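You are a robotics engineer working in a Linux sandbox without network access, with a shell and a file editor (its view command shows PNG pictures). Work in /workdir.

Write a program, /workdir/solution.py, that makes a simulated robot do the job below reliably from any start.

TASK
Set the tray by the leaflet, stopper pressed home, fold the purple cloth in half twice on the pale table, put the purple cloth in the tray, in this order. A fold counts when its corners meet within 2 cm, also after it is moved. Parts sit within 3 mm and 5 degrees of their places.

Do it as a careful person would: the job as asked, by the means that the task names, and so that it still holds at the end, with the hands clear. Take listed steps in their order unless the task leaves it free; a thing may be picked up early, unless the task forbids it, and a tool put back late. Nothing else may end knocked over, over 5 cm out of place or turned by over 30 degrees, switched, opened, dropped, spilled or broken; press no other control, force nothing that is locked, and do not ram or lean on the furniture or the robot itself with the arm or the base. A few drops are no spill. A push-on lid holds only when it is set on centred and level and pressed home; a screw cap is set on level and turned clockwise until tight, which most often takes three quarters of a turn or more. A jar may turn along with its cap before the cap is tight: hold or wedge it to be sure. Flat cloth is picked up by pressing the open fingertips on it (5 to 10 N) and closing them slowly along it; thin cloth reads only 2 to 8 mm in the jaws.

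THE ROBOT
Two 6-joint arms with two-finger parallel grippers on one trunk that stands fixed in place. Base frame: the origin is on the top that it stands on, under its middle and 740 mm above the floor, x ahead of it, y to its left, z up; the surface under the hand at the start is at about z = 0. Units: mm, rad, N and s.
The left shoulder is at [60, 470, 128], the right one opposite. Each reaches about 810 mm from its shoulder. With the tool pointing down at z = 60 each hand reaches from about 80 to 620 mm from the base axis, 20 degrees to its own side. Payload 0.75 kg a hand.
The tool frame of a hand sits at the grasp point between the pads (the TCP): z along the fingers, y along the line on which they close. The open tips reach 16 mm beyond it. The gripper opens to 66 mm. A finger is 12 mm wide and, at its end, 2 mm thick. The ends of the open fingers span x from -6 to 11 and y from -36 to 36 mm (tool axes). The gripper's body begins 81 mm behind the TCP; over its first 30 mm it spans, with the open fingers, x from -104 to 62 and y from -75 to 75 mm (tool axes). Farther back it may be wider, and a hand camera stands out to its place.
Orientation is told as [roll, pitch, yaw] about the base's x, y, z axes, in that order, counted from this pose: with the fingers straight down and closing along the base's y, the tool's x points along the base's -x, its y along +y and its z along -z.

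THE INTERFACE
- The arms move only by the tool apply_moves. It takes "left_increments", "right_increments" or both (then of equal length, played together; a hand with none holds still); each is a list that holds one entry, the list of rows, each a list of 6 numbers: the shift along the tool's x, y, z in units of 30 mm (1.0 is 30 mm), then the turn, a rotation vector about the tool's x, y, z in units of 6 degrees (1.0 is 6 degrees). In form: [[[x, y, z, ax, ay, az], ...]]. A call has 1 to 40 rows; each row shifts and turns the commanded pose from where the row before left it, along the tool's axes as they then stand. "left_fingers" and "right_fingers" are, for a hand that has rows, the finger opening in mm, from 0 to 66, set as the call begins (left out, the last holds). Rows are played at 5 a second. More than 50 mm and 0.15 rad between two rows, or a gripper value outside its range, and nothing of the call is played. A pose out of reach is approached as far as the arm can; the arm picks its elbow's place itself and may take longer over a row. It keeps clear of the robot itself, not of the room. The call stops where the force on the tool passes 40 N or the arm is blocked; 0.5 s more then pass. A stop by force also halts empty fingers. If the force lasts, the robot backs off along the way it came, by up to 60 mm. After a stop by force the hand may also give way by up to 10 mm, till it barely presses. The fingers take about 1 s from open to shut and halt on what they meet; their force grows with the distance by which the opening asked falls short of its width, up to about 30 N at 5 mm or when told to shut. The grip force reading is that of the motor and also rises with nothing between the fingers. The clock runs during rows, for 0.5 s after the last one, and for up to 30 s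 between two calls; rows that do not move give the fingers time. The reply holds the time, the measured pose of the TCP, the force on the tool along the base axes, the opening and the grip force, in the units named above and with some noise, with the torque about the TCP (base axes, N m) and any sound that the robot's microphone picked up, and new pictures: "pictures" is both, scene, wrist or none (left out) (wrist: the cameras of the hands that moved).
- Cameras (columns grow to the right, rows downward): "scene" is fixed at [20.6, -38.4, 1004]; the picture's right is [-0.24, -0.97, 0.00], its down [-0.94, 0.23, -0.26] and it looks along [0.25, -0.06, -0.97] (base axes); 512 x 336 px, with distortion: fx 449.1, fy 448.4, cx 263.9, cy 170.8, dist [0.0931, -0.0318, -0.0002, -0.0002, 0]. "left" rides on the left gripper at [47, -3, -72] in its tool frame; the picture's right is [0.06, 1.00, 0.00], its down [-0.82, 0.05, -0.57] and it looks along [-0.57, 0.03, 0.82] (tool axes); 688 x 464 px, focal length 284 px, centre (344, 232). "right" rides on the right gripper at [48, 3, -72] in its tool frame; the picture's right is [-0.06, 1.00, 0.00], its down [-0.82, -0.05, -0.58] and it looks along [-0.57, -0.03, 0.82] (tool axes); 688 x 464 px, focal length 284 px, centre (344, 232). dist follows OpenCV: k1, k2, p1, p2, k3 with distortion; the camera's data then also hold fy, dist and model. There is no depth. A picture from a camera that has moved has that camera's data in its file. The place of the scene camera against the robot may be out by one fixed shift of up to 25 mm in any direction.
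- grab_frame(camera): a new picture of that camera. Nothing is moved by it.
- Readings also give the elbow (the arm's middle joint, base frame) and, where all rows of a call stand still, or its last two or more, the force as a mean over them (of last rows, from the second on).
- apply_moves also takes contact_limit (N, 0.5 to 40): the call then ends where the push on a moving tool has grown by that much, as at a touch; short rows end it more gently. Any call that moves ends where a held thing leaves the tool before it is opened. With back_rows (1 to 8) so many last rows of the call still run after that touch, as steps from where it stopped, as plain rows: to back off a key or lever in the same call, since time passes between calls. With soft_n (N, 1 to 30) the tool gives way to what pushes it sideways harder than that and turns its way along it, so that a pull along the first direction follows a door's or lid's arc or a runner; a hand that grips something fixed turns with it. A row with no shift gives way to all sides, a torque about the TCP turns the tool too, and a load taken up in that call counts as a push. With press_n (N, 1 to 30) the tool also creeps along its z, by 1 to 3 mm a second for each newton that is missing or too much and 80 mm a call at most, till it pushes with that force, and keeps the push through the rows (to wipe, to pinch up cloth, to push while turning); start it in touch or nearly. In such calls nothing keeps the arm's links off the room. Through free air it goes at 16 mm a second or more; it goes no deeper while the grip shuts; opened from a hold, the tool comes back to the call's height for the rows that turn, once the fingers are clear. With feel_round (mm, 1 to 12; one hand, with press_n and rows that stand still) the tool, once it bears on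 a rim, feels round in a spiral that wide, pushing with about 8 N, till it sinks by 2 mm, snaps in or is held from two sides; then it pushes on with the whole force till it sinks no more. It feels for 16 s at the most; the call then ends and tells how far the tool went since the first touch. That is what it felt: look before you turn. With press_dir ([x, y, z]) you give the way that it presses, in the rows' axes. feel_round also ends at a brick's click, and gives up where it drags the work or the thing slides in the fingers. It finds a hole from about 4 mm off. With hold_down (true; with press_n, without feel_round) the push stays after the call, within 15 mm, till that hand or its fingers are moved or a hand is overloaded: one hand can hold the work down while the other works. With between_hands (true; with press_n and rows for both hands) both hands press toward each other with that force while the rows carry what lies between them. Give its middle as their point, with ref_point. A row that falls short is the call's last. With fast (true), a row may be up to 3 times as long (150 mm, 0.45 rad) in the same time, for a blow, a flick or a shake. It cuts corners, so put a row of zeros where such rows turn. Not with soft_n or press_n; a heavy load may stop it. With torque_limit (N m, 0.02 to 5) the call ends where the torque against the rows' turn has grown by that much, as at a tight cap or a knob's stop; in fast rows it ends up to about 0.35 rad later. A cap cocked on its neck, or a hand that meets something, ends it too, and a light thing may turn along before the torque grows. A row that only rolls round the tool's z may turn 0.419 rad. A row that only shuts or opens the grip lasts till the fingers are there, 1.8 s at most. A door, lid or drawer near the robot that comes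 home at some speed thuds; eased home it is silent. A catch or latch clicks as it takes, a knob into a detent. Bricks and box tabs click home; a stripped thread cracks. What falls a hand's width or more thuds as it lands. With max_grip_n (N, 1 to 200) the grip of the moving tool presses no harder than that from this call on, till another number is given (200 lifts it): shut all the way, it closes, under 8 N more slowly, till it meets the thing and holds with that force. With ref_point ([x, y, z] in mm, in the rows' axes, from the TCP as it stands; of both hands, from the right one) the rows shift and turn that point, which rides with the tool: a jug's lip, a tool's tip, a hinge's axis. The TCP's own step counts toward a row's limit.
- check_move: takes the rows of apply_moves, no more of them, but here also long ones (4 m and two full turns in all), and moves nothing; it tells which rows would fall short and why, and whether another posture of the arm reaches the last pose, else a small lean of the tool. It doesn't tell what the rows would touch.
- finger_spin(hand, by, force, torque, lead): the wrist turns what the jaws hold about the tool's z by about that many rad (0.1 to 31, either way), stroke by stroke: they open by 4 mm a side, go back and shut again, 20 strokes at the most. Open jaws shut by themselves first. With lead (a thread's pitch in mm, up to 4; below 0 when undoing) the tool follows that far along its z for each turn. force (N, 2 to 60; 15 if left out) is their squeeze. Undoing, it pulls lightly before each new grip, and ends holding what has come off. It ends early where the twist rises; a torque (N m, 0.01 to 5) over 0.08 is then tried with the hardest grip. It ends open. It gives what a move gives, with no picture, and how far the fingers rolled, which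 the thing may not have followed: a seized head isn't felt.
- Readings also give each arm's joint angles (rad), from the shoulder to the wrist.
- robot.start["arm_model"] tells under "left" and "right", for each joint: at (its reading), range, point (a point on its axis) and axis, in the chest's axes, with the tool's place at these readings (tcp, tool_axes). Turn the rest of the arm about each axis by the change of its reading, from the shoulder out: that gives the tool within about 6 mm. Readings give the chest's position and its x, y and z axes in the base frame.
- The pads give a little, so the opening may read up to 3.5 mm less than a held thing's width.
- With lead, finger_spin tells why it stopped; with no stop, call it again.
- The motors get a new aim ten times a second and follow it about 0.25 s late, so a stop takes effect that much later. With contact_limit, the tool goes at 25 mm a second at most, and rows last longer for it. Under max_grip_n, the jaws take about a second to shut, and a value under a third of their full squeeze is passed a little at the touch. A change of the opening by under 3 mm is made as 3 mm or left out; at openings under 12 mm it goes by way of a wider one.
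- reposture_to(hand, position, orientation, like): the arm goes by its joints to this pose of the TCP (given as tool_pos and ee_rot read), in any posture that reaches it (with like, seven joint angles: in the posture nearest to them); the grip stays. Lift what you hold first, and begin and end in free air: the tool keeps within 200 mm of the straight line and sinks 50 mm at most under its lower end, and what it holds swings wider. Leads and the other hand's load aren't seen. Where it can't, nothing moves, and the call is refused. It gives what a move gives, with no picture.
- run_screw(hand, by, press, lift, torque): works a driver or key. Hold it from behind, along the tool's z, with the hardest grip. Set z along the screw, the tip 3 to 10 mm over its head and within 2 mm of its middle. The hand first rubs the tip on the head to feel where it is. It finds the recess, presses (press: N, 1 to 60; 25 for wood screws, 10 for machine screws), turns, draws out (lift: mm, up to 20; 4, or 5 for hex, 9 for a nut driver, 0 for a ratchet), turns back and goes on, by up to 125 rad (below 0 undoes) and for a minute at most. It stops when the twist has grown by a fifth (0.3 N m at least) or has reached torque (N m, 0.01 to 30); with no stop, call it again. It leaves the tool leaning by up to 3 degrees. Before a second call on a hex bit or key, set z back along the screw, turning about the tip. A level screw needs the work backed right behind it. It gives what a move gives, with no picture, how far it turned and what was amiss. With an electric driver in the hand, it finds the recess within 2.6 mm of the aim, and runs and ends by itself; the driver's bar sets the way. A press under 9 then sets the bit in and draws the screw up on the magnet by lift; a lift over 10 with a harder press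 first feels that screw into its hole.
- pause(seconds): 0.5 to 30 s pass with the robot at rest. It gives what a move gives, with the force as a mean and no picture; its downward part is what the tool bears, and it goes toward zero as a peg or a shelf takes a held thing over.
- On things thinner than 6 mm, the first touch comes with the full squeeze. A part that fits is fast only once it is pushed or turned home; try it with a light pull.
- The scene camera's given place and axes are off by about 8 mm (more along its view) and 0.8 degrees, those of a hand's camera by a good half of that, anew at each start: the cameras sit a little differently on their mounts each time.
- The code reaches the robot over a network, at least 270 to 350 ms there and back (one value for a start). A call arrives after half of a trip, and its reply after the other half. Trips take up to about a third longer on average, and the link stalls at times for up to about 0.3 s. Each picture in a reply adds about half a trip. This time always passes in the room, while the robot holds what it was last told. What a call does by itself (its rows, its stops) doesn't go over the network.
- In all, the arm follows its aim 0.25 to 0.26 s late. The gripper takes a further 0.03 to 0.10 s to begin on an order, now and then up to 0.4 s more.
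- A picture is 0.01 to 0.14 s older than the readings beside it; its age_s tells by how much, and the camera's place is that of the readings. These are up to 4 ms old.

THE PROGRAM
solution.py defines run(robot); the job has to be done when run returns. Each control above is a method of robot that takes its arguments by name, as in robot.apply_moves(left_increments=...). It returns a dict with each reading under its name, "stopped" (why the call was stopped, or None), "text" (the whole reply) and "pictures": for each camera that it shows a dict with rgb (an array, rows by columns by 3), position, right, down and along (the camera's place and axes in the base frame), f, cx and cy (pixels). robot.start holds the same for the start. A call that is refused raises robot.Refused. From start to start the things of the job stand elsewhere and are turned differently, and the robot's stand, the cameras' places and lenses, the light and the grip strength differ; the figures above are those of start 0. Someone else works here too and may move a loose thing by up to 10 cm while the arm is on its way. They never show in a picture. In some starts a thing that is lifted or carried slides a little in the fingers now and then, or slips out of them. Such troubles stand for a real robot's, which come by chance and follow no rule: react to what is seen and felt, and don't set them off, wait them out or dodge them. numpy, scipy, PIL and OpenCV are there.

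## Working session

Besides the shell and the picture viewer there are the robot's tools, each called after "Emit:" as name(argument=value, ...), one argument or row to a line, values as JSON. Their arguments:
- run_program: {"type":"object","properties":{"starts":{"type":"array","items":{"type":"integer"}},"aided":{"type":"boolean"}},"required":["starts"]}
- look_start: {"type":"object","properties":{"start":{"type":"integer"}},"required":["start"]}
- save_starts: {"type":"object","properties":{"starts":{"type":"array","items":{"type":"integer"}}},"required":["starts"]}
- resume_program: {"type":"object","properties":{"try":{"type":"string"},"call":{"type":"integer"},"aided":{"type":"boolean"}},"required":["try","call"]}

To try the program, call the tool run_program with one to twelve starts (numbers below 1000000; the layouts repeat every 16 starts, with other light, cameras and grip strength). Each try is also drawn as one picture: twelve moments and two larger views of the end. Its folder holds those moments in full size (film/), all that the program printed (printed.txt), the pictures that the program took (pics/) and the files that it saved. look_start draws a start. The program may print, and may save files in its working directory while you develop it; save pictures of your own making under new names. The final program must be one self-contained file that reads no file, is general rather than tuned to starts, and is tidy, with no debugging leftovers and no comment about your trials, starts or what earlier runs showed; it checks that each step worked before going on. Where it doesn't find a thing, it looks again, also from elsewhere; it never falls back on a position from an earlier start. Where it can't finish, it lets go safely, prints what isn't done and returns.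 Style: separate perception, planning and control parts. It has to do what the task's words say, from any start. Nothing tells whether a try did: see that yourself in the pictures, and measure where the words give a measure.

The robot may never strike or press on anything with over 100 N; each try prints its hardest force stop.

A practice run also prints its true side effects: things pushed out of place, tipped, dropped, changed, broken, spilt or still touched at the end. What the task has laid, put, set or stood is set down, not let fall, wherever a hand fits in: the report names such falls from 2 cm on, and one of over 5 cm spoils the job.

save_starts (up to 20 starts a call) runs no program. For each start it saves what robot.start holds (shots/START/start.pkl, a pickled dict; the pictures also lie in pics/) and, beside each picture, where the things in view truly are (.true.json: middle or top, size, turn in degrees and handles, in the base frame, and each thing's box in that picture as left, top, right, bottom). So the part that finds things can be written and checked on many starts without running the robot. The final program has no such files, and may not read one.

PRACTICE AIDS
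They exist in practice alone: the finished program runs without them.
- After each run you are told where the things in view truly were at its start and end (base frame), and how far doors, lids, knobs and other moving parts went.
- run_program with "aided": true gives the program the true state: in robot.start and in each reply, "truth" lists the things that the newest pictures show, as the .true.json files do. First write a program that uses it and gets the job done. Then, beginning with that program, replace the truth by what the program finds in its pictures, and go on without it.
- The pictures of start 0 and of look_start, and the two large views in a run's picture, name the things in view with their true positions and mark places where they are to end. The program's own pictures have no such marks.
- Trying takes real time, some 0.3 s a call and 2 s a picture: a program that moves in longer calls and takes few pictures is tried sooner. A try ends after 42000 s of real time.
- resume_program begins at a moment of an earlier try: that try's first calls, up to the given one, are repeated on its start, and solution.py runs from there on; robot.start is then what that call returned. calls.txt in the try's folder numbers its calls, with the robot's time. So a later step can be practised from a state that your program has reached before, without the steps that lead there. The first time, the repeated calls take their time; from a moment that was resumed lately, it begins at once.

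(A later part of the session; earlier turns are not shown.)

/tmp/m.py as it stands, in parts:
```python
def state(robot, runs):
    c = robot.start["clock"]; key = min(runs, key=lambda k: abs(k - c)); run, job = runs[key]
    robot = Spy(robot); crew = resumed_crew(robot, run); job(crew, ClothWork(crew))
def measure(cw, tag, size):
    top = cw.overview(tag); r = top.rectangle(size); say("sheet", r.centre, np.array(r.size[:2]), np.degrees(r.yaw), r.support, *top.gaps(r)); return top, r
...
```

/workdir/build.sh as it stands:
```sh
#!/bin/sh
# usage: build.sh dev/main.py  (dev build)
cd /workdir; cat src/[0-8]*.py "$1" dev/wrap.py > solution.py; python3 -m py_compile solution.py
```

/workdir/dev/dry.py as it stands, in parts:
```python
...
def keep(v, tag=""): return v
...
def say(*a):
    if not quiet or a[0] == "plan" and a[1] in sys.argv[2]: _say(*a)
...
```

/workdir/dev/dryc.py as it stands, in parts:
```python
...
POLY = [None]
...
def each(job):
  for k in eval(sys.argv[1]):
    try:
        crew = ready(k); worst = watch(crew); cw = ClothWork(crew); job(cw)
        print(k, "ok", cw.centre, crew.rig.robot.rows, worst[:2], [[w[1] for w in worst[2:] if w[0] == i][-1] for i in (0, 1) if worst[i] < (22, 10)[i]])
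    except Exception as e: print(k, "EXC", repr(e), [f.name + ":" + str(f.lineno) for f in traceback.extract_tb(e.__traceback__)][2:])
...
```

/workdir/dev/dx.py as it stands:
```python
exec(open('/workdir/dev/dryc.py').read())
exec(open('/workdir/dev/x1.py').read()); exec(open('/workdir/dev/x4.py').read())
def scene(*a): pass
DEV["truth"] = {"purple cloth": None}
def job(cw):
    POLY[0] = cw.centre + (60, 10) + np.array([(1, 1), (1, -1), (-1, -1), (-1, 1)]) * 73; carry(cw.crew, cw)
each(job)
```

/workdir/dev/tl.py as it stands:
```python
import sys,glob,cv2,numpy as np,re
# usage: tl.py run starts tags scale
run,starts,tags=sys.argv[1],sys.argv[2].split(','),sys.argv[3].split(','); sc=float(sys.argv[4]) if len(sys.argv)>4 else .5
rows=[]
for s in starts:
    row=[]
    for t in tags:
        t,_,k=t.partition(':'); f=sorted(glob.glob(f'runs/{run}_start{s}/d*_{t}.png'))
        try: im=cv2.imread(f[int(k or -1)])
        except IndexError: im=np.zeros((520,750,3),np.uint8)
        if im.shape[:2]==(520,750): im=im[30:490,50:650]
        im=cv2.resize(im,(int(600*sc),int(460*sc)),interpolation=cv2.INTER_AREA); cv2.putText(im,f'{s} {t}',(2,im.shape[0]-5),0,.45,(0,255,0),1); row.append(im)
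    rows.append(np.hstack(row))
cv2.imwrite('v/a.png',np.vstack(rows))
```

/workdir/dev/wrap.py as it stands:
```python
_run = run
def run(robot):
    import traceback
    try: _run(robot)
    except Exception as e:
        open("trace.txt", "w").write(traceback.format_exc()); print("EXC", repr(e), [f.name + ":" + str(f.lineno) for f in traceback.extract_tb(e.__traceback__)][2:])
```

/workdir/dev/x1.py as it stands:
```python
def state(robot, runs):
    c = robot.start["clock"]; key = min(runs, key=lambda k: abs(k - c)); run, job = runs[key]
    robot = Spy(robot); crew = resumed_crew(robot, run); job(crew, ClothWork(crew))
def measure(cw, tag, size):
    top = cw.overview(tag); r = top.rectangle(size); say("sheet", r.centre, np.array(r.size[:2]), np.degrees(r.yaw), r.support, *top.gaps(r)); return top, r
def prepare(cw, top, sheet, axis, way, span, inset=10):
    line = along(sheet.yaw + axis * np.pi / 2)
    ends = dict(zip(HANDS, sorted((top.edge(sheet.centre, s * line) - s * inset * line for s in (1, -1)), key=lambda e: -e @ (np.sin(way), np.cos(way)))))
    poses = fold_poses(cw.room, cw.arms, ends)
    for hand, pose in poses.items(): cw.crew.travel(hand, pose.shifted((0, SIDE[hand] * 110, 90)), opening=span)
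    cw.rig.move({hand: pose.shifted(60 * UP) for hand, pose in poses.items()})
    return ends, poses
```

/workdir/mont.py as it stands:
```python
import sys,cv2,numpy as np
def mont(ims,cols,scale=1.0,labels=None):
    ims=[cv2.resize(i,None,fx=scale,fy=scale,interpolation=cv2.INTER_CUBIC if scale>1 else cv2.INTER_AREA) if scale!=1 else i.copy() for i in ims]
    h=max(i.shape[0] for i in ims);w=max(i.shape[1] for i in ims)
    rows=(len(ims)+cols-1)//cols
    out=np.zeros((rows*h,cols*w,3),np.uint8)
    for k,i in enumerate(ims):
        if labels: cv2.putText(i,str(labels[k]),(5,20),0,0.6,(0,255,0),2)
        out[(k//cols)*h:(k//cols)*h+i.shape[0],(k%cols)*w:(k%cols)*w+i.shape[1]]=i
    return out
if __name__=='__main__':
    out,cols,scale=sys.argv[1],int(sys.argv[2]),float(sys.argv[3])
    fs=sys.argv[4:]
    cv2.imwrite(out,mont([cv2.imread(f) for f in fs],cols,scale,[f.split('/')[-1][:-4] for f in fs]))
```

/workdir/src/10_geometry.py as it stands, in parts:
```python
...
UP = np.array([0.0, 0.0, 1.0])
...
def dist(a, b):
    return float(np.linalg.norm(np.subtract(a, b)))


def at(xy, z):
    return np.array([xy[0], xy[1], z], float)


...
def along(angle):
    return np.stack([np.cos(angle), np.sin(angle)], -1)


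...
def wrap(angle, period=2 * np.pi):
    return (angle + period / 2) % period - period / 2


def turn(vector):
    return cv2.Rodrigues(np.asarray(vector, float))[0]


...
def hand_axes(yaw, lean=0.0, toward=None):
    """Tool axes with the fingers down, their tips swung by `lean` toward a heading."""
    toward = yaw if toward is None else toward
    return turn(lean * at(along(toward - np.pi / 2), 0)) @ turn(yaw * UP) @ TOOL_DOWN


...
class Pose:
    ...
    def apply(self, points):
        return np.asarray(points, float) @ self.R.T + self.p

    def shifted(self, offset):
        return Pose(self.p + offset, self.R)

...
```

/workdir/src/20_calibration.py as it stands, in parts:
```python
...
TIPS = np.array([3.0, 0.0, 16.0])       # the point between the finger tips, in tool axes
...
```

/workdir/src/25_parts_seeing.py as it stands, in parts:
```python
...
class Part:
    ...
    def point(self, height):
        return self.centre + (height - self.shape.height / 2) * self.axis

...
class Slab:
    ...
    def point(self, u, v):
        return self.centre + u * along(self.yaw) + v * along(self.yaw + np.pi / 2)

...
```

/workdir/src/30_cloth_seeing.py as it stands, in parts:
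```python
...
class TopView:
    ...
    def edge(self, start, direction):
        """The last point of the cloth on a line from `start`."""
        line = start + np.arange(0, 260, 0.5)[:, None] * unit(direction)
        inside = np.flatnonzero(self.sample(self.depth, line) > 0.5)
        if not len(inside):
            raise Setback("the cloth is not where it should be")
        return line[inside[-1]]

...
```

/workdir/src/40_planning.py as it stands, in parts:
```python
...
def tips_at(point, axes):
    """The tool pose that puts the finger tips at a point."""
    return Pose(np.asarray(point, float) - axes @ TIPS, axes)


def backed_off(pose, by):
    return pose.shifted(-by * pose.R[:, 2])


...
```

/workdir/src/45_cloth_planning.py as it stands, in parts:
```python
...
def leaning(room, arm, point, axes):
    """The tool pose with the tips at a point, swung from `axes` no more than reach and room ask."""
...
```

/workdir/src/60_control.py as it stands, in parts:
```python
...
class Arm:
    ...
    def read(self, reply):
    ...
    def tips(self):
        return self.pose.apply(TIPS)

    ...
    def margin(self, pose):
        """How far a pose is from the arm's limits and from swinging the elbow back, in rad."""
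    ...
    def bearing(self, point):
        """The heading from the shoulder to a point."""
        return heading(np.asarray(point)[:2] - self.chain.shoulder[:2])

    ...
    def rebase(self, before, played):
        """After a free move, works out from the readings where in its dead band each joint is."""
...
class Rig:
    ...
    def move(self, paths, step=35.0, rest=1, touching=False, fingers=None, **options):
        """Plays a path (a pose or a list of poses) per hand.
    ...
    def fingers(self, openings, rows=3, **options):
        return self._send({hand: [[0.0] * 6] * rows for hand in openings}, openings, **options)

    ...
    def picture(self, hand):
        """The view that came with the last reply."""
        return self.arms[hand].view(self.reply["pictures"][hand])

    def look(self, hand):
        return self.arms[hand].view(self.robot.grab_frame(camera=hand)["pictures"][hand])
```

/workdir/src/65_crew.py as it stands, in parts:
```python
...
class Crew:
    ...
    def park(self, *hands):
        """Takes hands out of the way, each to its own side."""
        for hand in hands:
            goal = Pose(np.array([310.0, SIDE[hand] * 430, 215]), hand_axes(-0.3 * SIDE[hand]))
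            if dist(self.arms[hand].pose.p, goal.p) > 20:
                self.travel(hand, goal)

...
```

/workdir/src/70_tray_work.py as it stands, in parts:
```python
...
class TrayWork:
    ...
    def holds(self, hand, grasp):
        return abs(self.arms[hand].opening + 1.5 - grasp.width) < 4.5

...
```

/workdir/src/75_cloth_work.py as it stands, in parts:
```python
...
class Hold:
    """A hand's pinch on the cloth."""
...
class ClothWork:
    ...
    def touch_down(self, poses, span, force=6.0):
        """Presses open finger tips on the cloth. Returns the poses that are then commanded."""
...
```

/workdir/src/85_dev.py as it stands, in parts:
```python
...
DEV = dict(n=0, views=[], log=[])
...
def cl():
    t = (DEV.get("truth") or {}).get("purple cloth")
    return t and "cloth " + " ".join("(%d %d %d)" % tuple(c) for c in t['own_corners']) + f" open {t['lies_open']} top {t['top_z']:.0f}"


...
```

View /workdir/v/a.png

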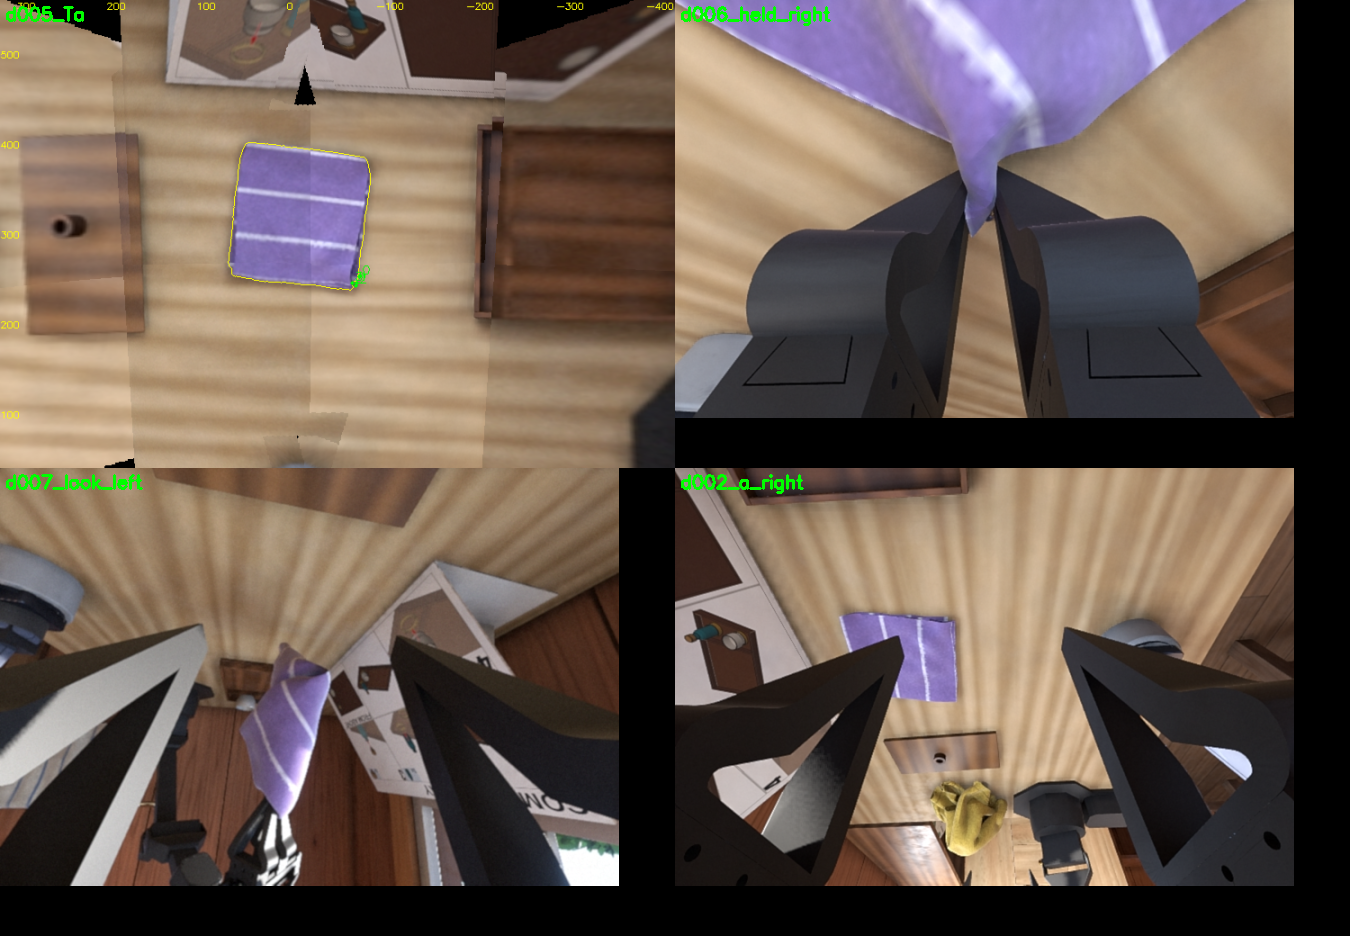

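```bash
cd /workdir && sed -i 's/^SIGNS, INSET, SPAN, LOW = .*/SIGNS, INSET, SPAN, LOW = (1, 1), 20, 66, False/' dev/x4.py && python3 dev/dx.py "[14]" q && cat dev/x1.py dev/x4.py > /tmp/m.py && ./build.sh /tmp/m.py && echo built
```

```text
14 ok [270.6 -10. ] 249 [108, -6] [['carry', ('right', 'tray', array([ 381., -242.,   16.]))]]
built
```

Emit:
resume_program(
  try="033_start14",
  call=315,
  aided=true,
)

```text
start 14: the program ran to its end; ended at 835 s after 21 calls; force stops 0; side effects: none; picture: runs/037_start14/film.png
truly, at the start (base frame, mm): compress tray middle [312.0, -353.0, 11.0], turned -91.0 degrees; teal flask middle [415.0, 35.0, 36.0], turned -99.0 degrees; dipping bowl middle [291.0, 94.0, 21.0], turned -151.0 degrees; cork stopper middle [314.0, 234.0, 21.0], turned -88.0 degrees; purple cloth middle [311.0, -47.0, 20.0], its own corners [[336.0, -8.0, 2.0], [360.0, -130.0, 1.0], [275.0, -9.0, 20.0], [278.0, 52.0, 1.0]], 25% lying open; pale table top [285.0, -60.0, 0.0], turned -90.0 degrees; tray top [313.0, -308.0, 8.0], turned -91.0 degrees; small board middle [304.0, 233.0, 10.0], turned -88.0 degrees; leaflet middle [558.0, -69.0, 133.0], turned -93.0 degrees; yellow t-shirt middle [273.0, 445.0, 35.0], its own corners (two of the hem, then the upper outer ends) [[212.0, 443.0, 2.0], [270.0, 448.0, 1.0], [307.0, 352.0, 1.0], [230.0, 516.0, 1.0]], the middle of its top edge [357.0, 431.0, 2.0], 19% lying open
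truly, at the end (base frame, mm): compress tray middle [312.0, -353.0, 11.0], turned -91.0 degrees; teal flask middle [362.0, -456.0, 44.0], turned -145.0 degrees; dipping bowl middle [265.0, -454.0, 29.0], turned -164.0 degrees; cork stopper middle [362.0, -456.0, 81.0], turned 165.0 degrees; purple cloth middle [317.0, -277.0, 21.0], its own corners [[258.0, -343.0, 9.0], [228.0, -310.0, 11.0], [226.0, -311.0, 9.0], [246.0, -325.0, 11.0]], 20% lying open; pale table top [285.0, -60.0, 0.0], turned -90.0 degrees; tray top [313.0, -308.0, 8.0], turned -91.0 degrees; small board middle [304.0, 233.0, 10.0], turned -88.0 degrees; yellow t-shirt middle [273.0, 445.0, 35.0], its own corners (two of the hem, then the upper outer ends) [[212.0, 443.0, 2.0], [270.0, 448.0, 1.0], [307.0, 352.0, 1.0], [230.0, 516.0, 1.0]], the middle of its top edge [357.0, 431.0, 2.0], 19% lying open; leaflet middle [558.0, -69.0, 133.0], turned -93.0 degrees
```

```bash
cd /workdir && cat runs/037_start14/log.txt | cut -c1-200 && python3 mont.py v/a.png 2 0.9 runs/037_start14/d006_held_right.png runs/037_start14/d007_look_left.png runs/037_start14/d009_look_right.png runs/037_start14/d010_look_right.png
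```

```text
2 t=778 overview a 0.261 cloth (252 -70 1) (245 -67 9) (242 -66 4) (245 -62 3) open 0.26 top 14
2 t=778 sheet [319 -3.0] [150 146] -6.86 0.935 [4.8 6.7 5.2 6.6] [1.8 2.6 2.4 1.8]
11 t=802 pinch (right) 66 (([1.1 1.3 3.0] 5.1)) 8 (4.2) (3.4)
12 t=802 up cloth (255 -57 1) (250 -49 4) (244 -50 3) (248 -48 2) open 0.22 top 26
13 t=807 hung cloth (317 -42 83) (258 -60 100) (265 -50 93) (290 -55 90) open 0.1 top 264
15 t=818 over cloth (230 -420 82) (173 -442 103) (179 -432 95) (205 -434 90) open 0.1 top 260
17 t=824 laid cloth (258 -342 9) (231 -309 11) (228 -309 9) (247 -324 12) open 0.18 top 48
19 t=828 open cloth (258 -343 9) (228 -310 11) (226 -311 9) (246 -325 11) open 0.2 top 45
21 t=834 end cloth (258 -343 9) (228 -310 11) (226 -311 9) (246 -325 11) open 0.2 top 45 {'name': 'purple cloth', 'centre': [317.0, -277.0, 21.0], 'corners': [[226.0, -311.0, 9.0], [366.0, -334.0, 9.0
```

View /workdir/v/a.png

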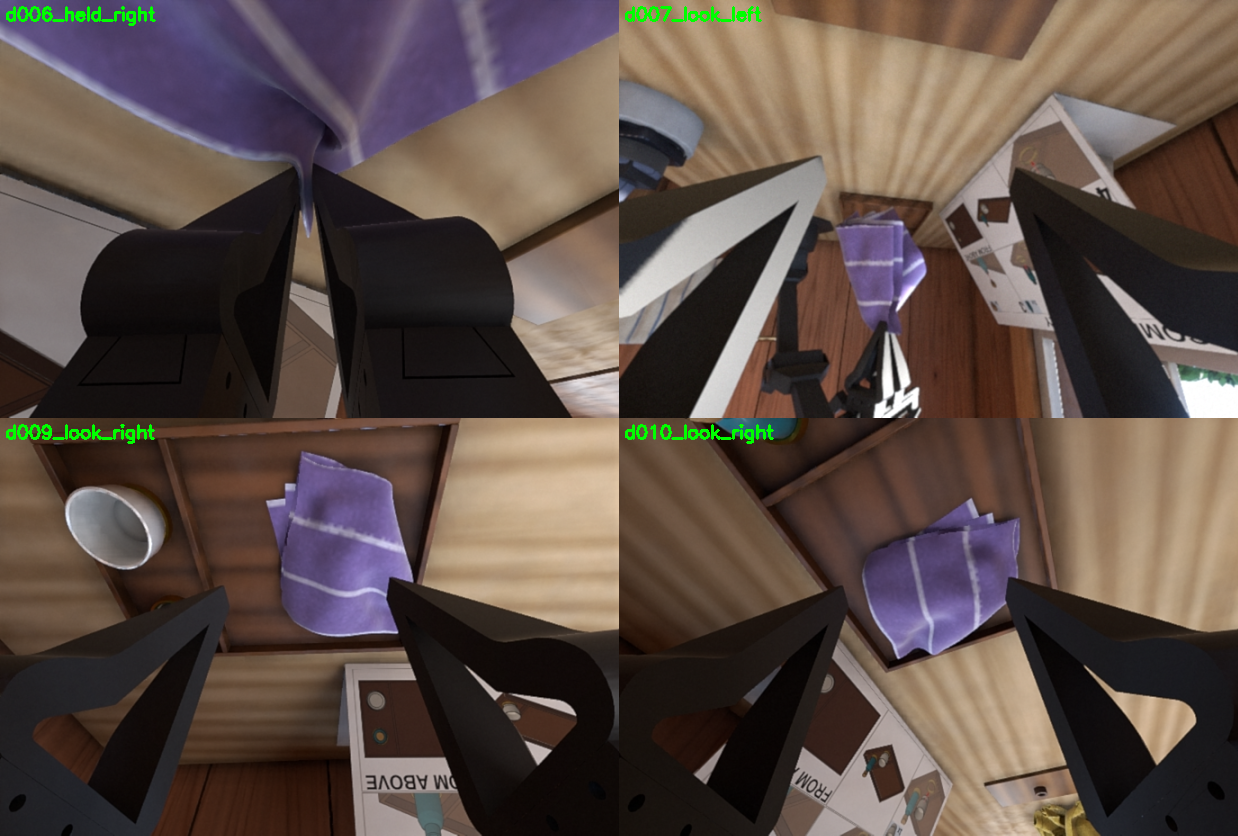

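```bash
cd /workdir; for r in runs/023* runs/024*; do echo $r; cat $r/printed.txt | cut -c1-220 | head -20; done; tail -22 runs/024*/solution.py | cut -c1-260; ls runs/024*
```

```text
runs/023_start11
[6 t=404.4] corners [[240, -14, 1], [203, -16, 14], [215, -49, 5], [223, 11, 7]] open 0.25 top 33.0 area 19911
[12 t=417.8] down [(array([0.6, 1.2, 4.7]), 13)]
[14 t=425.7] grab 7.9 [(2.3, 6.2)] [('right', 2.3, 6.5)]
[16 t=429.7] corners [[188, -1, 39], [204, -45, 108], [182, -39, 85], [185, 0, 72]] open 0.11 top 204.0 2.3
[19 t=435.2] corners [[269, -313, 34], [253, -381, 104], [239, -352, 82], [273, -304, 66]] open 0.11 top 200.0 2.3
[21 t=439.8] corners [[283, -318, 9], [272, -320, 29], [231, -319, 14], [276, -318, 16]] open 0.21 top 56.0
[29 t=451.6] corners [[281, -328, 9], [255, -323, 15], [229, -337, 19], [268, -333, 17]] open 0.21 top 51.0
runs/024_start11
[6 t=404.4] corners [[240, -14, 1], [203, -16, 14], [215, -49, 5], [223, 11, 7]] open 0.25 top 33.0 area 19917
[12 t=417.8] down [(array([1.1, 1. , 4.9]), 6)]
[14 t=425.7] grab 7.9 [(2.7, 6.5)] [('right', 2.7, 6.2)]
[16 t=429.7] corners [[240, 12, 37], [214, -17, 80], [219, -14, 46], [229, 18, 67]] open 0.08 top 199.0 2.7
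[19 t=435.4] corners [[278, -341, 45], [261, -355, 88], [259, -355, 55], [280, -328, 74]] open 0.08 top 204.0 2.7
[21 t=439.9] corners [[283, -340, 9], [262, -320, 23], [265, -356, 18], [283, -313, 17]] open 0.21 top 48.0
[29 t=451.6] corners [[281, -358, 9], [256, -339, 22], [265, -378, 15], [279, -330, 16]] open 0.23 top 48.0
        if not todo: return
    raise Unfinished("missed")
def edge_point(top, origin, direction, inset):
    d = unit(direction); s = np.arange(0, 260, 0.5); inside = top.sample(top.cloth.astype(float), np.asarray(origin) + s[:, None] * d) > .5
    return origin + (s[inside].max() - inset) * d
def middle(top): return np.argwhere(top.cloth).mean(0) + top.CORNER
def run(robot):
    robot = Spy(robot); rig = resumed(robot, "005_start11"); L, Rr = rig.arms["left"], rig.arms["right"]
    top = overview(rig); c = middle(top); d = along(np.radians(82)); H = "right"
    rig.move({"left": Pose(np.array([250, 260, 240]), hand_axes(-1.2))})
    xy = edge_point(top, c, d, 24); yaw = np.radians(-8)
    grab(rig, {H: (xy, hand_axes(yaw, 0.1, yaw))}, 62)
    keep(rig.look(H), "held")
    rig.move({H: [tips(xy - 30 * d, 70, hand_axes(yaw, 0.15, 1.0)), tips(xy - 80 * d, 175, hand_axes(yaw, 0.25, 1.0))]}, step=20, rest=3); say(cl(), Rr.opening); scene(rig); keep(rig.look(H), "up")
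    t = np.array([342., -294]); R = hand_axes(yaw)
    rig.move({H: tips(t - 75 * d, 175, R)}, step=25, rest=4); say(cl(), Rr.opening); scene(rig)
    rig.move({H: [tips(t - 75 * d, 135, R), tips(t + 30 * d, 35, R), tips(t + 45 * d, 18, R)]}, step=15); say(cl()); scene(rig)
    rig.move({H: tips(t + 45 * d, 11, R)}, step=8, touching=True); rig.fingers({H: 50}); up(rig, [H], 80)
    vs = []
    for x in (300, 380):
        rig.move({H: Pose(np.array([x, -330, 220]), hand_axes(1.4, 0.05))}, fingers={H: 66}); vs.append(keep(rig.look(H)))
    show_top(TopView(vs, 12)); say(cl())
calls.txt
d001__left.png
d002__right.png
d003__left.png
d004__right.png
d005_top.png
d006_held_right.png
d007__scene.png
d008_up_right.png
d009__scene.png
d010__scene.png
d011__right.png
d012__right.png
d013_top.png
film
film.png
pics
printed.txt
solution.py
views.pkl
```

```bash
cd /workdir && cat > dev/x5.py <<'E'
def nextvar(V):
    f = "/workdir/dev/counter"; k = int(open(f).read()); open(f, "w").write(str(k + 1)); say("VARIANT", k, V[k % len(V)]); return V[k % len(V)]
def spread():
    c = corners(); return "spread %.0f" % max(dist(a, b) for a in c for b in c)
def scoop(cw, edge, out, depth, gap=9, tilt=4.0, pics=True):
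    """inner finger `depth` inside the edge, outer one `gap` outside"""
    rig, arm = cw.rig, cw.arms["right"]; span = depth + gap; inner = edge - depth * along(out)
    yaw = arm.bearing(edge) + wrap(out + np.pi / 2 - arm.bearing(edge), np.pi)
    for lean in np.arange(0, .8, .05):
        axes = turn(tilt / span * at(along(out + np.pi / 2), 0)) @ hand_axes(yaw, lean, yaw + np.pi * (np.cos(yaw - arm.bearing(edge)) < 0))
        pose = tips_at(at(inner + span / 2 * along(out), 1.5), axes)
        if min(arm.margin(pose), arm.margin(pose.shifted(70 * UP))) > 0.1: break
    down = cw.touch_down({"right": pose}, span, 7)["right"]; say("down", arm.tips - pose.apply(TIPS), arm.force, lean)
    lead = 0.0
    for opening in np.linspace(span, 14, int((span - 14) / 7) + 2)[1:]:
        goal = down.shifted(at(((opening - span) / 2 - lead) * along(out), 0))
        rig.move({"right": goal}, fingers={"right": opening}, touching=True, rest=1, pictures="wrist" if pics else "none")
        err = (arm.tips[:2] - inner) @ along(out) - arm.opening / 2; lead = float(np.clip(lead + 0.7 * err, -4, 6))
        say("step", opening, arm.opening, err, arm.tips[2], arm.force, cl()); pics and keep(rig.picture("right"), "step")
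    rig.move({"right": goal.shifted(at(-4 * along(out), 0))}, fingers={"right": 0}, touching=True, rest=4); rig.fingers({"right": 0}, rows=2)
    rig.move({"right": arm.pose.shifted(12 * UP)}, step=8, rest=3, touching=True, pictures="wrist"); arm.rebase(None, None); keep(rig.picture("right"), "held")
    say("up", arm.opening, spread(), cl()); cw.holds["right"] = Hold(yaw, out + np.pi, 30)
def hang_and_lay(cw, body):
    room, arm, crew, tray = cw.room, cw.arms["right"], cw.crew, cw.room.tray; xy = arm.tips[:2]
    cw.carry({"right": [at(xy + 30 * along(body), 70), at(xy + 100 * along(body), 185)]}, {"right": body}, 15, 5); say("hung", spread(), cl())
    try: crew.look("left", Pose(np.array([300, 230, 150.]), hand_axes(-1.5, 0.7)))
    except Setback: pass
    goal_body = body + wrap(tray.yaw - body, np.pi / 2)
    c = tray.point(-45, 0); start, end = c + 82 * along(goal_body), c - 70 * along(goal_body)
    cw.carry({"right": [at(start, 185)]}, {"right": goal_body}, 15, 6); say("over", spread(), cl())
    cw.carry({"right": [at(start, 140), at(start + .3 * (end - start), 100), at(end, 16)]}, {"right": goal_body}, 15); say("laid", spread(), cl())
    finish(cw)
def finish(cw):
    room, arm, c = cw.room, cw.arms["right"], cw.room.tray.point(-45, 0)
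    cw.rig.fingers({"right": 26}); cw.rig.move({"right": backed_off(arm.pose, 90)}, step=15)
    cw.crew.look("right", leaning(room, arm, at(c - 40 * along(0), 150), hand_axes(0)), opening=66)
    say("end", arm.opening, spread(), cl())
def carry(crew, cw):
    side, depth = nextvar([(0, 26), (0, 50), (1, 26), (2, 26)])
    top, r = measure(cw, "a", (147, 147)); crew.park("left")
    out = r.yaw + side * np.pi / 2; edge = top.edge(r.centre, along(out))
    scoop(cw, edge, out, depth); hang_and_lay(cw, out + np.pi)
def run(robot): state(robot, {774: ("033_start14", carry)})
E
cat > dev/dx.py <<'E'
exec(open('/workdir/dev/dryc.py').read())
exec(open('/workdir/dev/x1.py').read()); exec(open('/workdir/dev/' + sys.argv[3]).read())
def scene(*a): pass
def corners(): return np.zeros((4,3))
DEV["truth"] = {"purple cloth": None}
def job(cw):
    POLY[0] = cw.centre + (50, 10) + np.array([(1, 1), (1, -1), (-1, -1), (-1, 1)]) * 73; carry(cw.crew, cw)
each(job)
E
echo 0 > dev/counter; python3 dev/dx.py "[14,14,14,14]" q x5.py; echo 0 > dev/counter; cat dev/x1.py dev/x5.py > /tmp/m.py && ./build.sh /tmp/m.py && echo built
```

```text
14 ok [270.6 -10. ] 260 [108, -6] [['carry', 'hang_and_lay', 'finish', ('right', 'tray', array([ 383., -309.,   16.]))]]
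14 ok [270.6 -10. ] 264 [108, -6] [['carry', 'hang_and_lay', 'finish', ('right', 'tray', array([ 383., -309.,   16.]))]]
14 ok [270.6 -10. ] 260 [108, -6] [['carry', 'hang_and_lay', 'finish', ('right', 'tray', array([ 314., -238.,   16.]))]]
14 ok [270.6 -10. ] 254 [108, -6] [['carry', 'hang_and_lay', 'finish', ('right', 'tray', array([ 243., -307.,   16.]))]]
built
```

Emit:
resume_program(
  try="033_start14",
  call=315,
  aided=true,
)

```text
start 14: the program ran to its end; ended at 833 s after 22 calls; force stops 0; side effects: none; picture: runs/038_start14/film.png
truly, at the start (base frame, mm): compress tray middle [312.0, -353.0, 11.0], turned -91.0 degrees; teal flask middle [415.0, 35.0, 36.0], turned -99.0 degrees; dipping bowl middle [291.0, 94.0, 21.0], turned -151.0 degrees; cork stopper middle [314.0, 234.0, 21.0], turned -88.0 degrees; purple cloth middle [311.0, -47.0, 20.0], its own corners [[336.0, -8.0, 2.0], [360.0, -130.0, 1.0], [275.0, -9.0, 20.0], [278.0, 52.0, 1.0]], 25% lying open; pale table top [285.0, -60.0, 0.0], turned -90.0 degrees; tray top [313.0, -308.0, 8.0], turned -91.0 degrees; small board middle [304.0, 233.0, 10.0], turned -88.0 degrees; leaflet middle [558.0, -69.0, 133.0], turned -93.0 degrees; yellow t-shirt middle [273.0, 445.0, 35.0], its own corners (two of the hem, then the upper outer ends) [[212.0, 443.0, 2.0], [270.0, 448.0, 1.0], [307.0, 352.0, 1.0], [230.0, 516.0, 1.0]], the middle of its top edge [357.0, 431.0, 2.0], 19% lying open
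truly, at the end (base frame, mm): compress tray middle [312.0, -353.0, 11.0], turned -91.0 degrees; teal flask middle [362.0, -456.0, 44.0], turned -145.0 degrees; dipping bowl middle [265.0, -454.0, 29.0], turned -164.0 degrees; cork stopper middle [362.0, -456.0, 81.0], turned 165.0 degrees; purple cloth middle [315.0, -312.0, 11.0], its own corners [[251.0, -384.0, 9.0], [240.0, -375.0, 14.0], [240.0, -379.0, 12.0], [246.0, -379.0, 12.0]], 26% lying open; pale table top [285.0, -60.0, 0.0], turned -90.0 degrees; tray top [313.0, -308.0, 8.0], turned -91.0 degrees; small board middle [304.0, 233.0, 10.0], turned -88.0 degrees; yellow t-shirt middle [273.0, 445.0, 35.0], its own corners (two of the hem, then the upper outer ends) [[212.0, 443.0, 2.0], [270.0, 448.0, 1.0], [307.0, 352.0, 1.0], [230.0, 516.0, 1.0]], the middle of its top edge [357.0, 431.0, 2.0], 19% lying open; leaflet middle [558.0, -69.0, 133.0], turned -93.0 degrees
```

Emit:
resume_program(
  try="033_start14",
  call=315,
  aided=true,
)

```text
start 14: the program ran to its end; ended at 836 s after 24 calls; force stops 0; side effects: none; picture: runs/039_start14/film.png
truly, at the start (base frame, mm): compress tray middle [312.0, -353.0, 11.0], turned -91.0 degrees; teal flask middle [415.0, 35.0, 36.0], turned -99.0 degrees; dipping bowl middle [291.0, 94.0, 21.0], turned -151.0 degrees; cork stopper middle [314.0, 234.0, 21.0], turned -88.0 degrees; purple cloth middle [311.0, -47.0, 20.0], its own corners [[336.0, -8.0, 2.0], [360.0, -130.0, 1.0], [275.0, -9.0, 20.0], [278.0, 52.0, 1.0]], 25% lying open; pale table top [285.0, -60.0, 0.0], turned -90.0 degrees; tray top [313.0, -308.0, 8.0], turned -91.0 degrees; small board middle [304.0, 233.0, 10.0], turned -88.0 degrees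; leaflet middle [558.0, -69.0, 133.0], turned -93.0 degrees; yellow t-shirt middle [273.0, 445.0, 35.0], its own corners (two of the hem, then the upper outer ends) [[212.0, 443.0, 2.0], [270.0, 448.0, 1.0], [307.0, 352.0, 1.0], [230.0, 516.0, 1.0]], the middle of its top edge [357.0, 431.0, 2.0], 19% lying open
truly, at the end (base frame, mm): compress tray middle [312.0, -353.0, 11.0], turned -91.0 degrees; teal flask middle [362.0, -456.0, 44.0], turned -145.0 degrees; dipping bowl middle [265.0, -454.0, 29.0], turned -164.0 degrees; cork stopper middle [362.0, -456.0, 81.0], turned 165.0 degrees; purple cloth middle [307.0, -281.0, 19.0], its own corners [[256.0, -377.0, 17.0], [259.0, -342.0, 14.0], [184.0, -213.0, 10.0], [302.0, -179.0, 24.0]], 34% lying open; pale table top [285.0, -60.0, 0.0], turned -90.0 degrees; tray top [313.0, -308.0, 8.0], turned -91.0 degrees; small board middle [304.0, 233.0, 10.0], turned -88.0 degrees; yellow t-shirt middle [273.0, 445.0, 35.0], its own corners (two of the hem, then the upper outer ends) [[212.0, 443.0, 2.0], [270.0, 448.0, 1.0], [307.0, 352.0, 1.0], [230.0, 516.0, 1.0]], the middle of its top edge [357.0, 431.0, 2.0], 19% lying open; leaflet middle [558.0, -69.0, 133.0], turned -93.0 degrees
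```

```bash
cd /workdir; for r in 038 039; do cut -c1-170 runs/${r}_start14/log.txt; cat runs/${r}_start14/printed.txt; done; python3 mont.py v/a.png 4 0.5 runs/038_start14/d*_{step,held,look}_*.png runs/039_start14/d*_{step,held,look}_*.png
```

```text
None t=774 VARIANT 0 (0 26)
2 t=778 overview a 0.261 cloth (252 -70 1) (245 -67 9) (242 -66 4) (245 -62 3) open 0.26 top 14
2 t=778 sheet [319 -3.0] [150 146] -6.86 0.935 [4.8 6.7 5.2 6.6] [1.8 2.6 2.4 1.8]
8 t=792 down [-0.3 1.3 1.7] [-0.4 -0.5 8.7] 0
9 t=793 step 29.8 29.5 1.1 2.92 [5.2 6.9 -1.4] cloth (252 -70 1) (248 -66 8) (244 -66 5) (245 -62 3) open 0.26 top 13
10 t=794 step 24.5 24.8 1.49 2.58 [11.9 13.7 1.6] cloth (252 -70 1) (249 -66 8) (245 -66 5) (245 -62 3) open 0.26 top 14
11 t=796 step 19.2 19.1 -0.602 2.54 [10.1 13.4 2.8] cloth (251 -70 1) (248 -66 8) (244 -66 5) (245 -62 3) open 0.25 top 15
12 t=798 step 14 14.2 0.9 2.3 [11.0 12.8 2.0] cloth (250 -70 1) (247 -66 8) (243 -66 5) (244 -62 3) open 0.25 top 15
15 t=802 up 3.8 spread 10 cloth (247 -69 1) (244 -65 8) (240 -65 5) (241 -61 3) open 0.24 top 33
16 t=807 hung spread 26 cloth (276 -75 57) (253 -63 56) (264 -66 54) (268 -63 55) open 0.06 top 203
18 t=820 over spread 28 cloth (233 -387 58) (208 -375 58) (221 -379 56) (224 -375 57) open 0.06 top 203
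19 t=824 laid spread 16 cloth (251 -384 9) (240 -374 15) (240 -379 12) (246 -378 12) open 0.25 top 31
22 t=833 end 65.8 spread 15 cloth (251 -384 9) (240 -375 14) (240 -379 12) (246 -379 12) open 0.26 top 24
None t=774 VARIANT 1 (0 50)
2 t=778 overview a 0.261 cloth (252 -70 1) (245 -67 9) (242 -66 4) (245 -62 3) open 0.26 top 14
2 t=778 sheet [320 -3.1] [150 146] -6.72 0.932 [4.9 6.5 5.0 6.6] [1.8 2.6 2.3 1.9]
7 t=790 down [2.2 1.2 1.5] [3.0 4.7 11.8] 0
8 t=791 step 52.6 52.6 4.4 2.64 [7.8 8.9 -0.9] cloth (252 -70 1) (245 -67 9) (242 -66 4) (245 -62 3) open 0.26 top 14
9 t=793 step 46.1 46 2.68 2.58 [10.6 12.0 1.8] cloth (252 -70 1) (246 -67 8) (242 -66 4) (245 -62 3) open 0.26 top 14
10 t=794 step 39.7 37.6 1.74 2.47 [5.4 5.2 -1.2] cloth (251 -70 1) (245 -67 8) (242 -66 4) (244 -62 3) open 0.26 top 15
11 t=796 step 33.3 33.3 -1.74 2.24 [9.2 12.4 1.7] cloth (248 -70 1) (241 -66 8) (238 -66 4) (241 -62 3) open 0.25 top 16
12 t=797 step 26.9 26.8 -0.623 2.13 [9.0 11.5 1.2] cloth (248 -70 1) (243 -66 8) (238 -66 4) (241 -62 3) open 0.24 top 18
13 t=799 step 20.4 20.7 -1 2.61 [4.4 6.3 1.4] cloth (245 -69 1) (242 -66 7) (235 -65 4) (238 -61 3) open 0.24 top 25
14 t=801 step 14 13.9 -0.598 2.61 [8.8 12.0 1.9] cloth (244 -68 1) (242 -66 8) (234 -65 4) (237 -60 3) open 0.23 top 28
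17 t=806 up 8.1 spread 11 cloth (240 -67 1) (241 -65 8) (231 -63 4) (234 -59 3) open 0.23 top 36
18 t=811 hung spread 114 cloth (252 -55 65) (231 -22 72) (246 36 1) (308 21 1) open 0.13 top 220
20 t=823 over spread 199 cloth (241 -365 57) (206 -340 65) (219 -176 1) (298 -178 19) open 0.2 top 211
21 t=828 laid spread 202 cloth (257 -376 18) (260 -341 15) (184 -213 10) (302 -179 24) open 0.33 top 51
24 t=836 end 66 spread 203 cloth (256 -377 17) (259 -342 14) (184 -213 10) (302 -179 24) open 0.34 top 53
```

View /workdir/v/a.png

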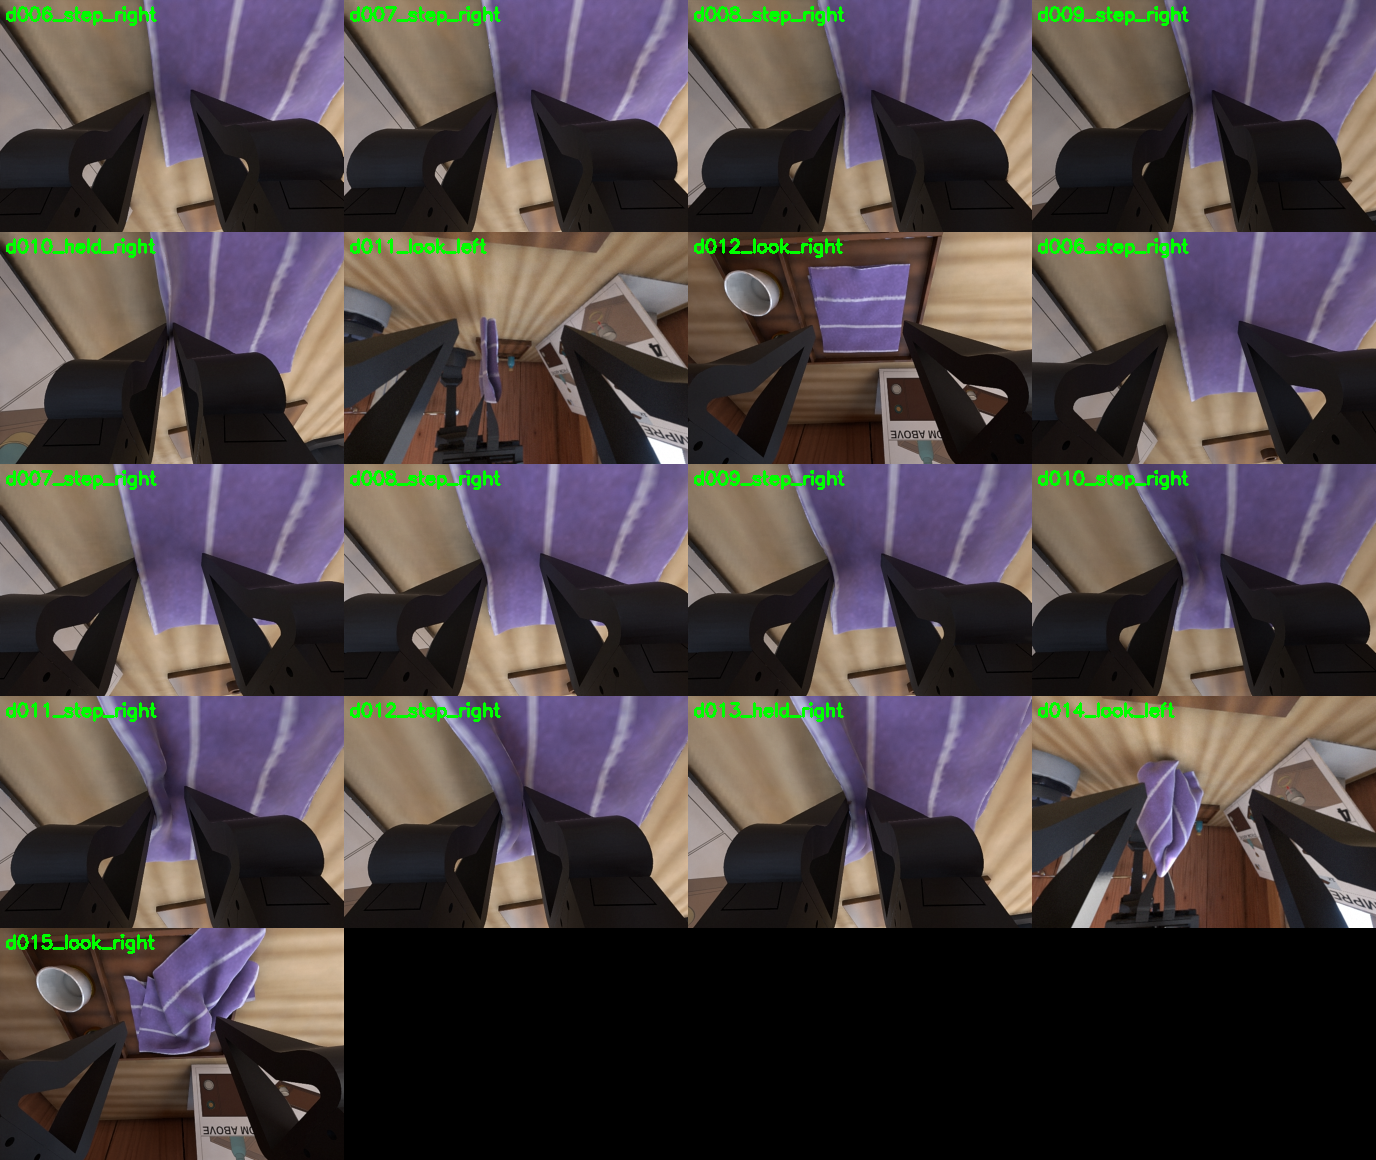

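```bash
cd /workdir; python3 dev/tl.py 033 1,3,6,9,14 Tline:0,Tline:-2,Tline,Tpair,Tlay1 .5; grep -h " line " runs/033_start{1,3,6,9,14}/log.txt | cut -c1-130
```

```text
249 t=725 line right 371 cloth (258 -106 1) (240 -327 47) (233 -142 1) (242 44 6) open 0.41 top 65
154 t=359 line left 360 cloth (260 99 1) (228 -44 5) (278 171 1) (247 309 73) open 0.41 top 73
167 t=400 line right 389 cloth (261 -125 1) (244 -329 69) (253 -163 3) (216 58 2) open 0.51 top 69
163 t=367 line left 324 cloth (276 150 1) (192 10 2) (252 217 9) (244 321 45) open 0.44 top 62
176 t=407 line right 365 cloth (240 -122 13) (244 -318 65) (250 -129 1) (238 48 21) open 0.49 top 65
190 t=449 line left 384 cloth (243 111 1) (254 -59 2) (237 147 1) (240 314 60) open 0.48 top 67
224 t=467 line left 316 cloth (277 180 1) (205 34 1) (281 277 9) (263 307 16) open 0.35 top 72
249 t=525 line right 377 cloth (254 -74 2) (257 -297 69) (276 -76 5) (256 81 9) open 0.47 top 69
230 t=530 line left 298 cloth (250 139 1) (214 9 2) (232 218 9) (250 292 24) open 0.31 top 73
252 t=586 line right 370 cloth (240 -148 1) (237 -331 73) (239 -135 4) (215 37 11) open 0.46 top 73
```

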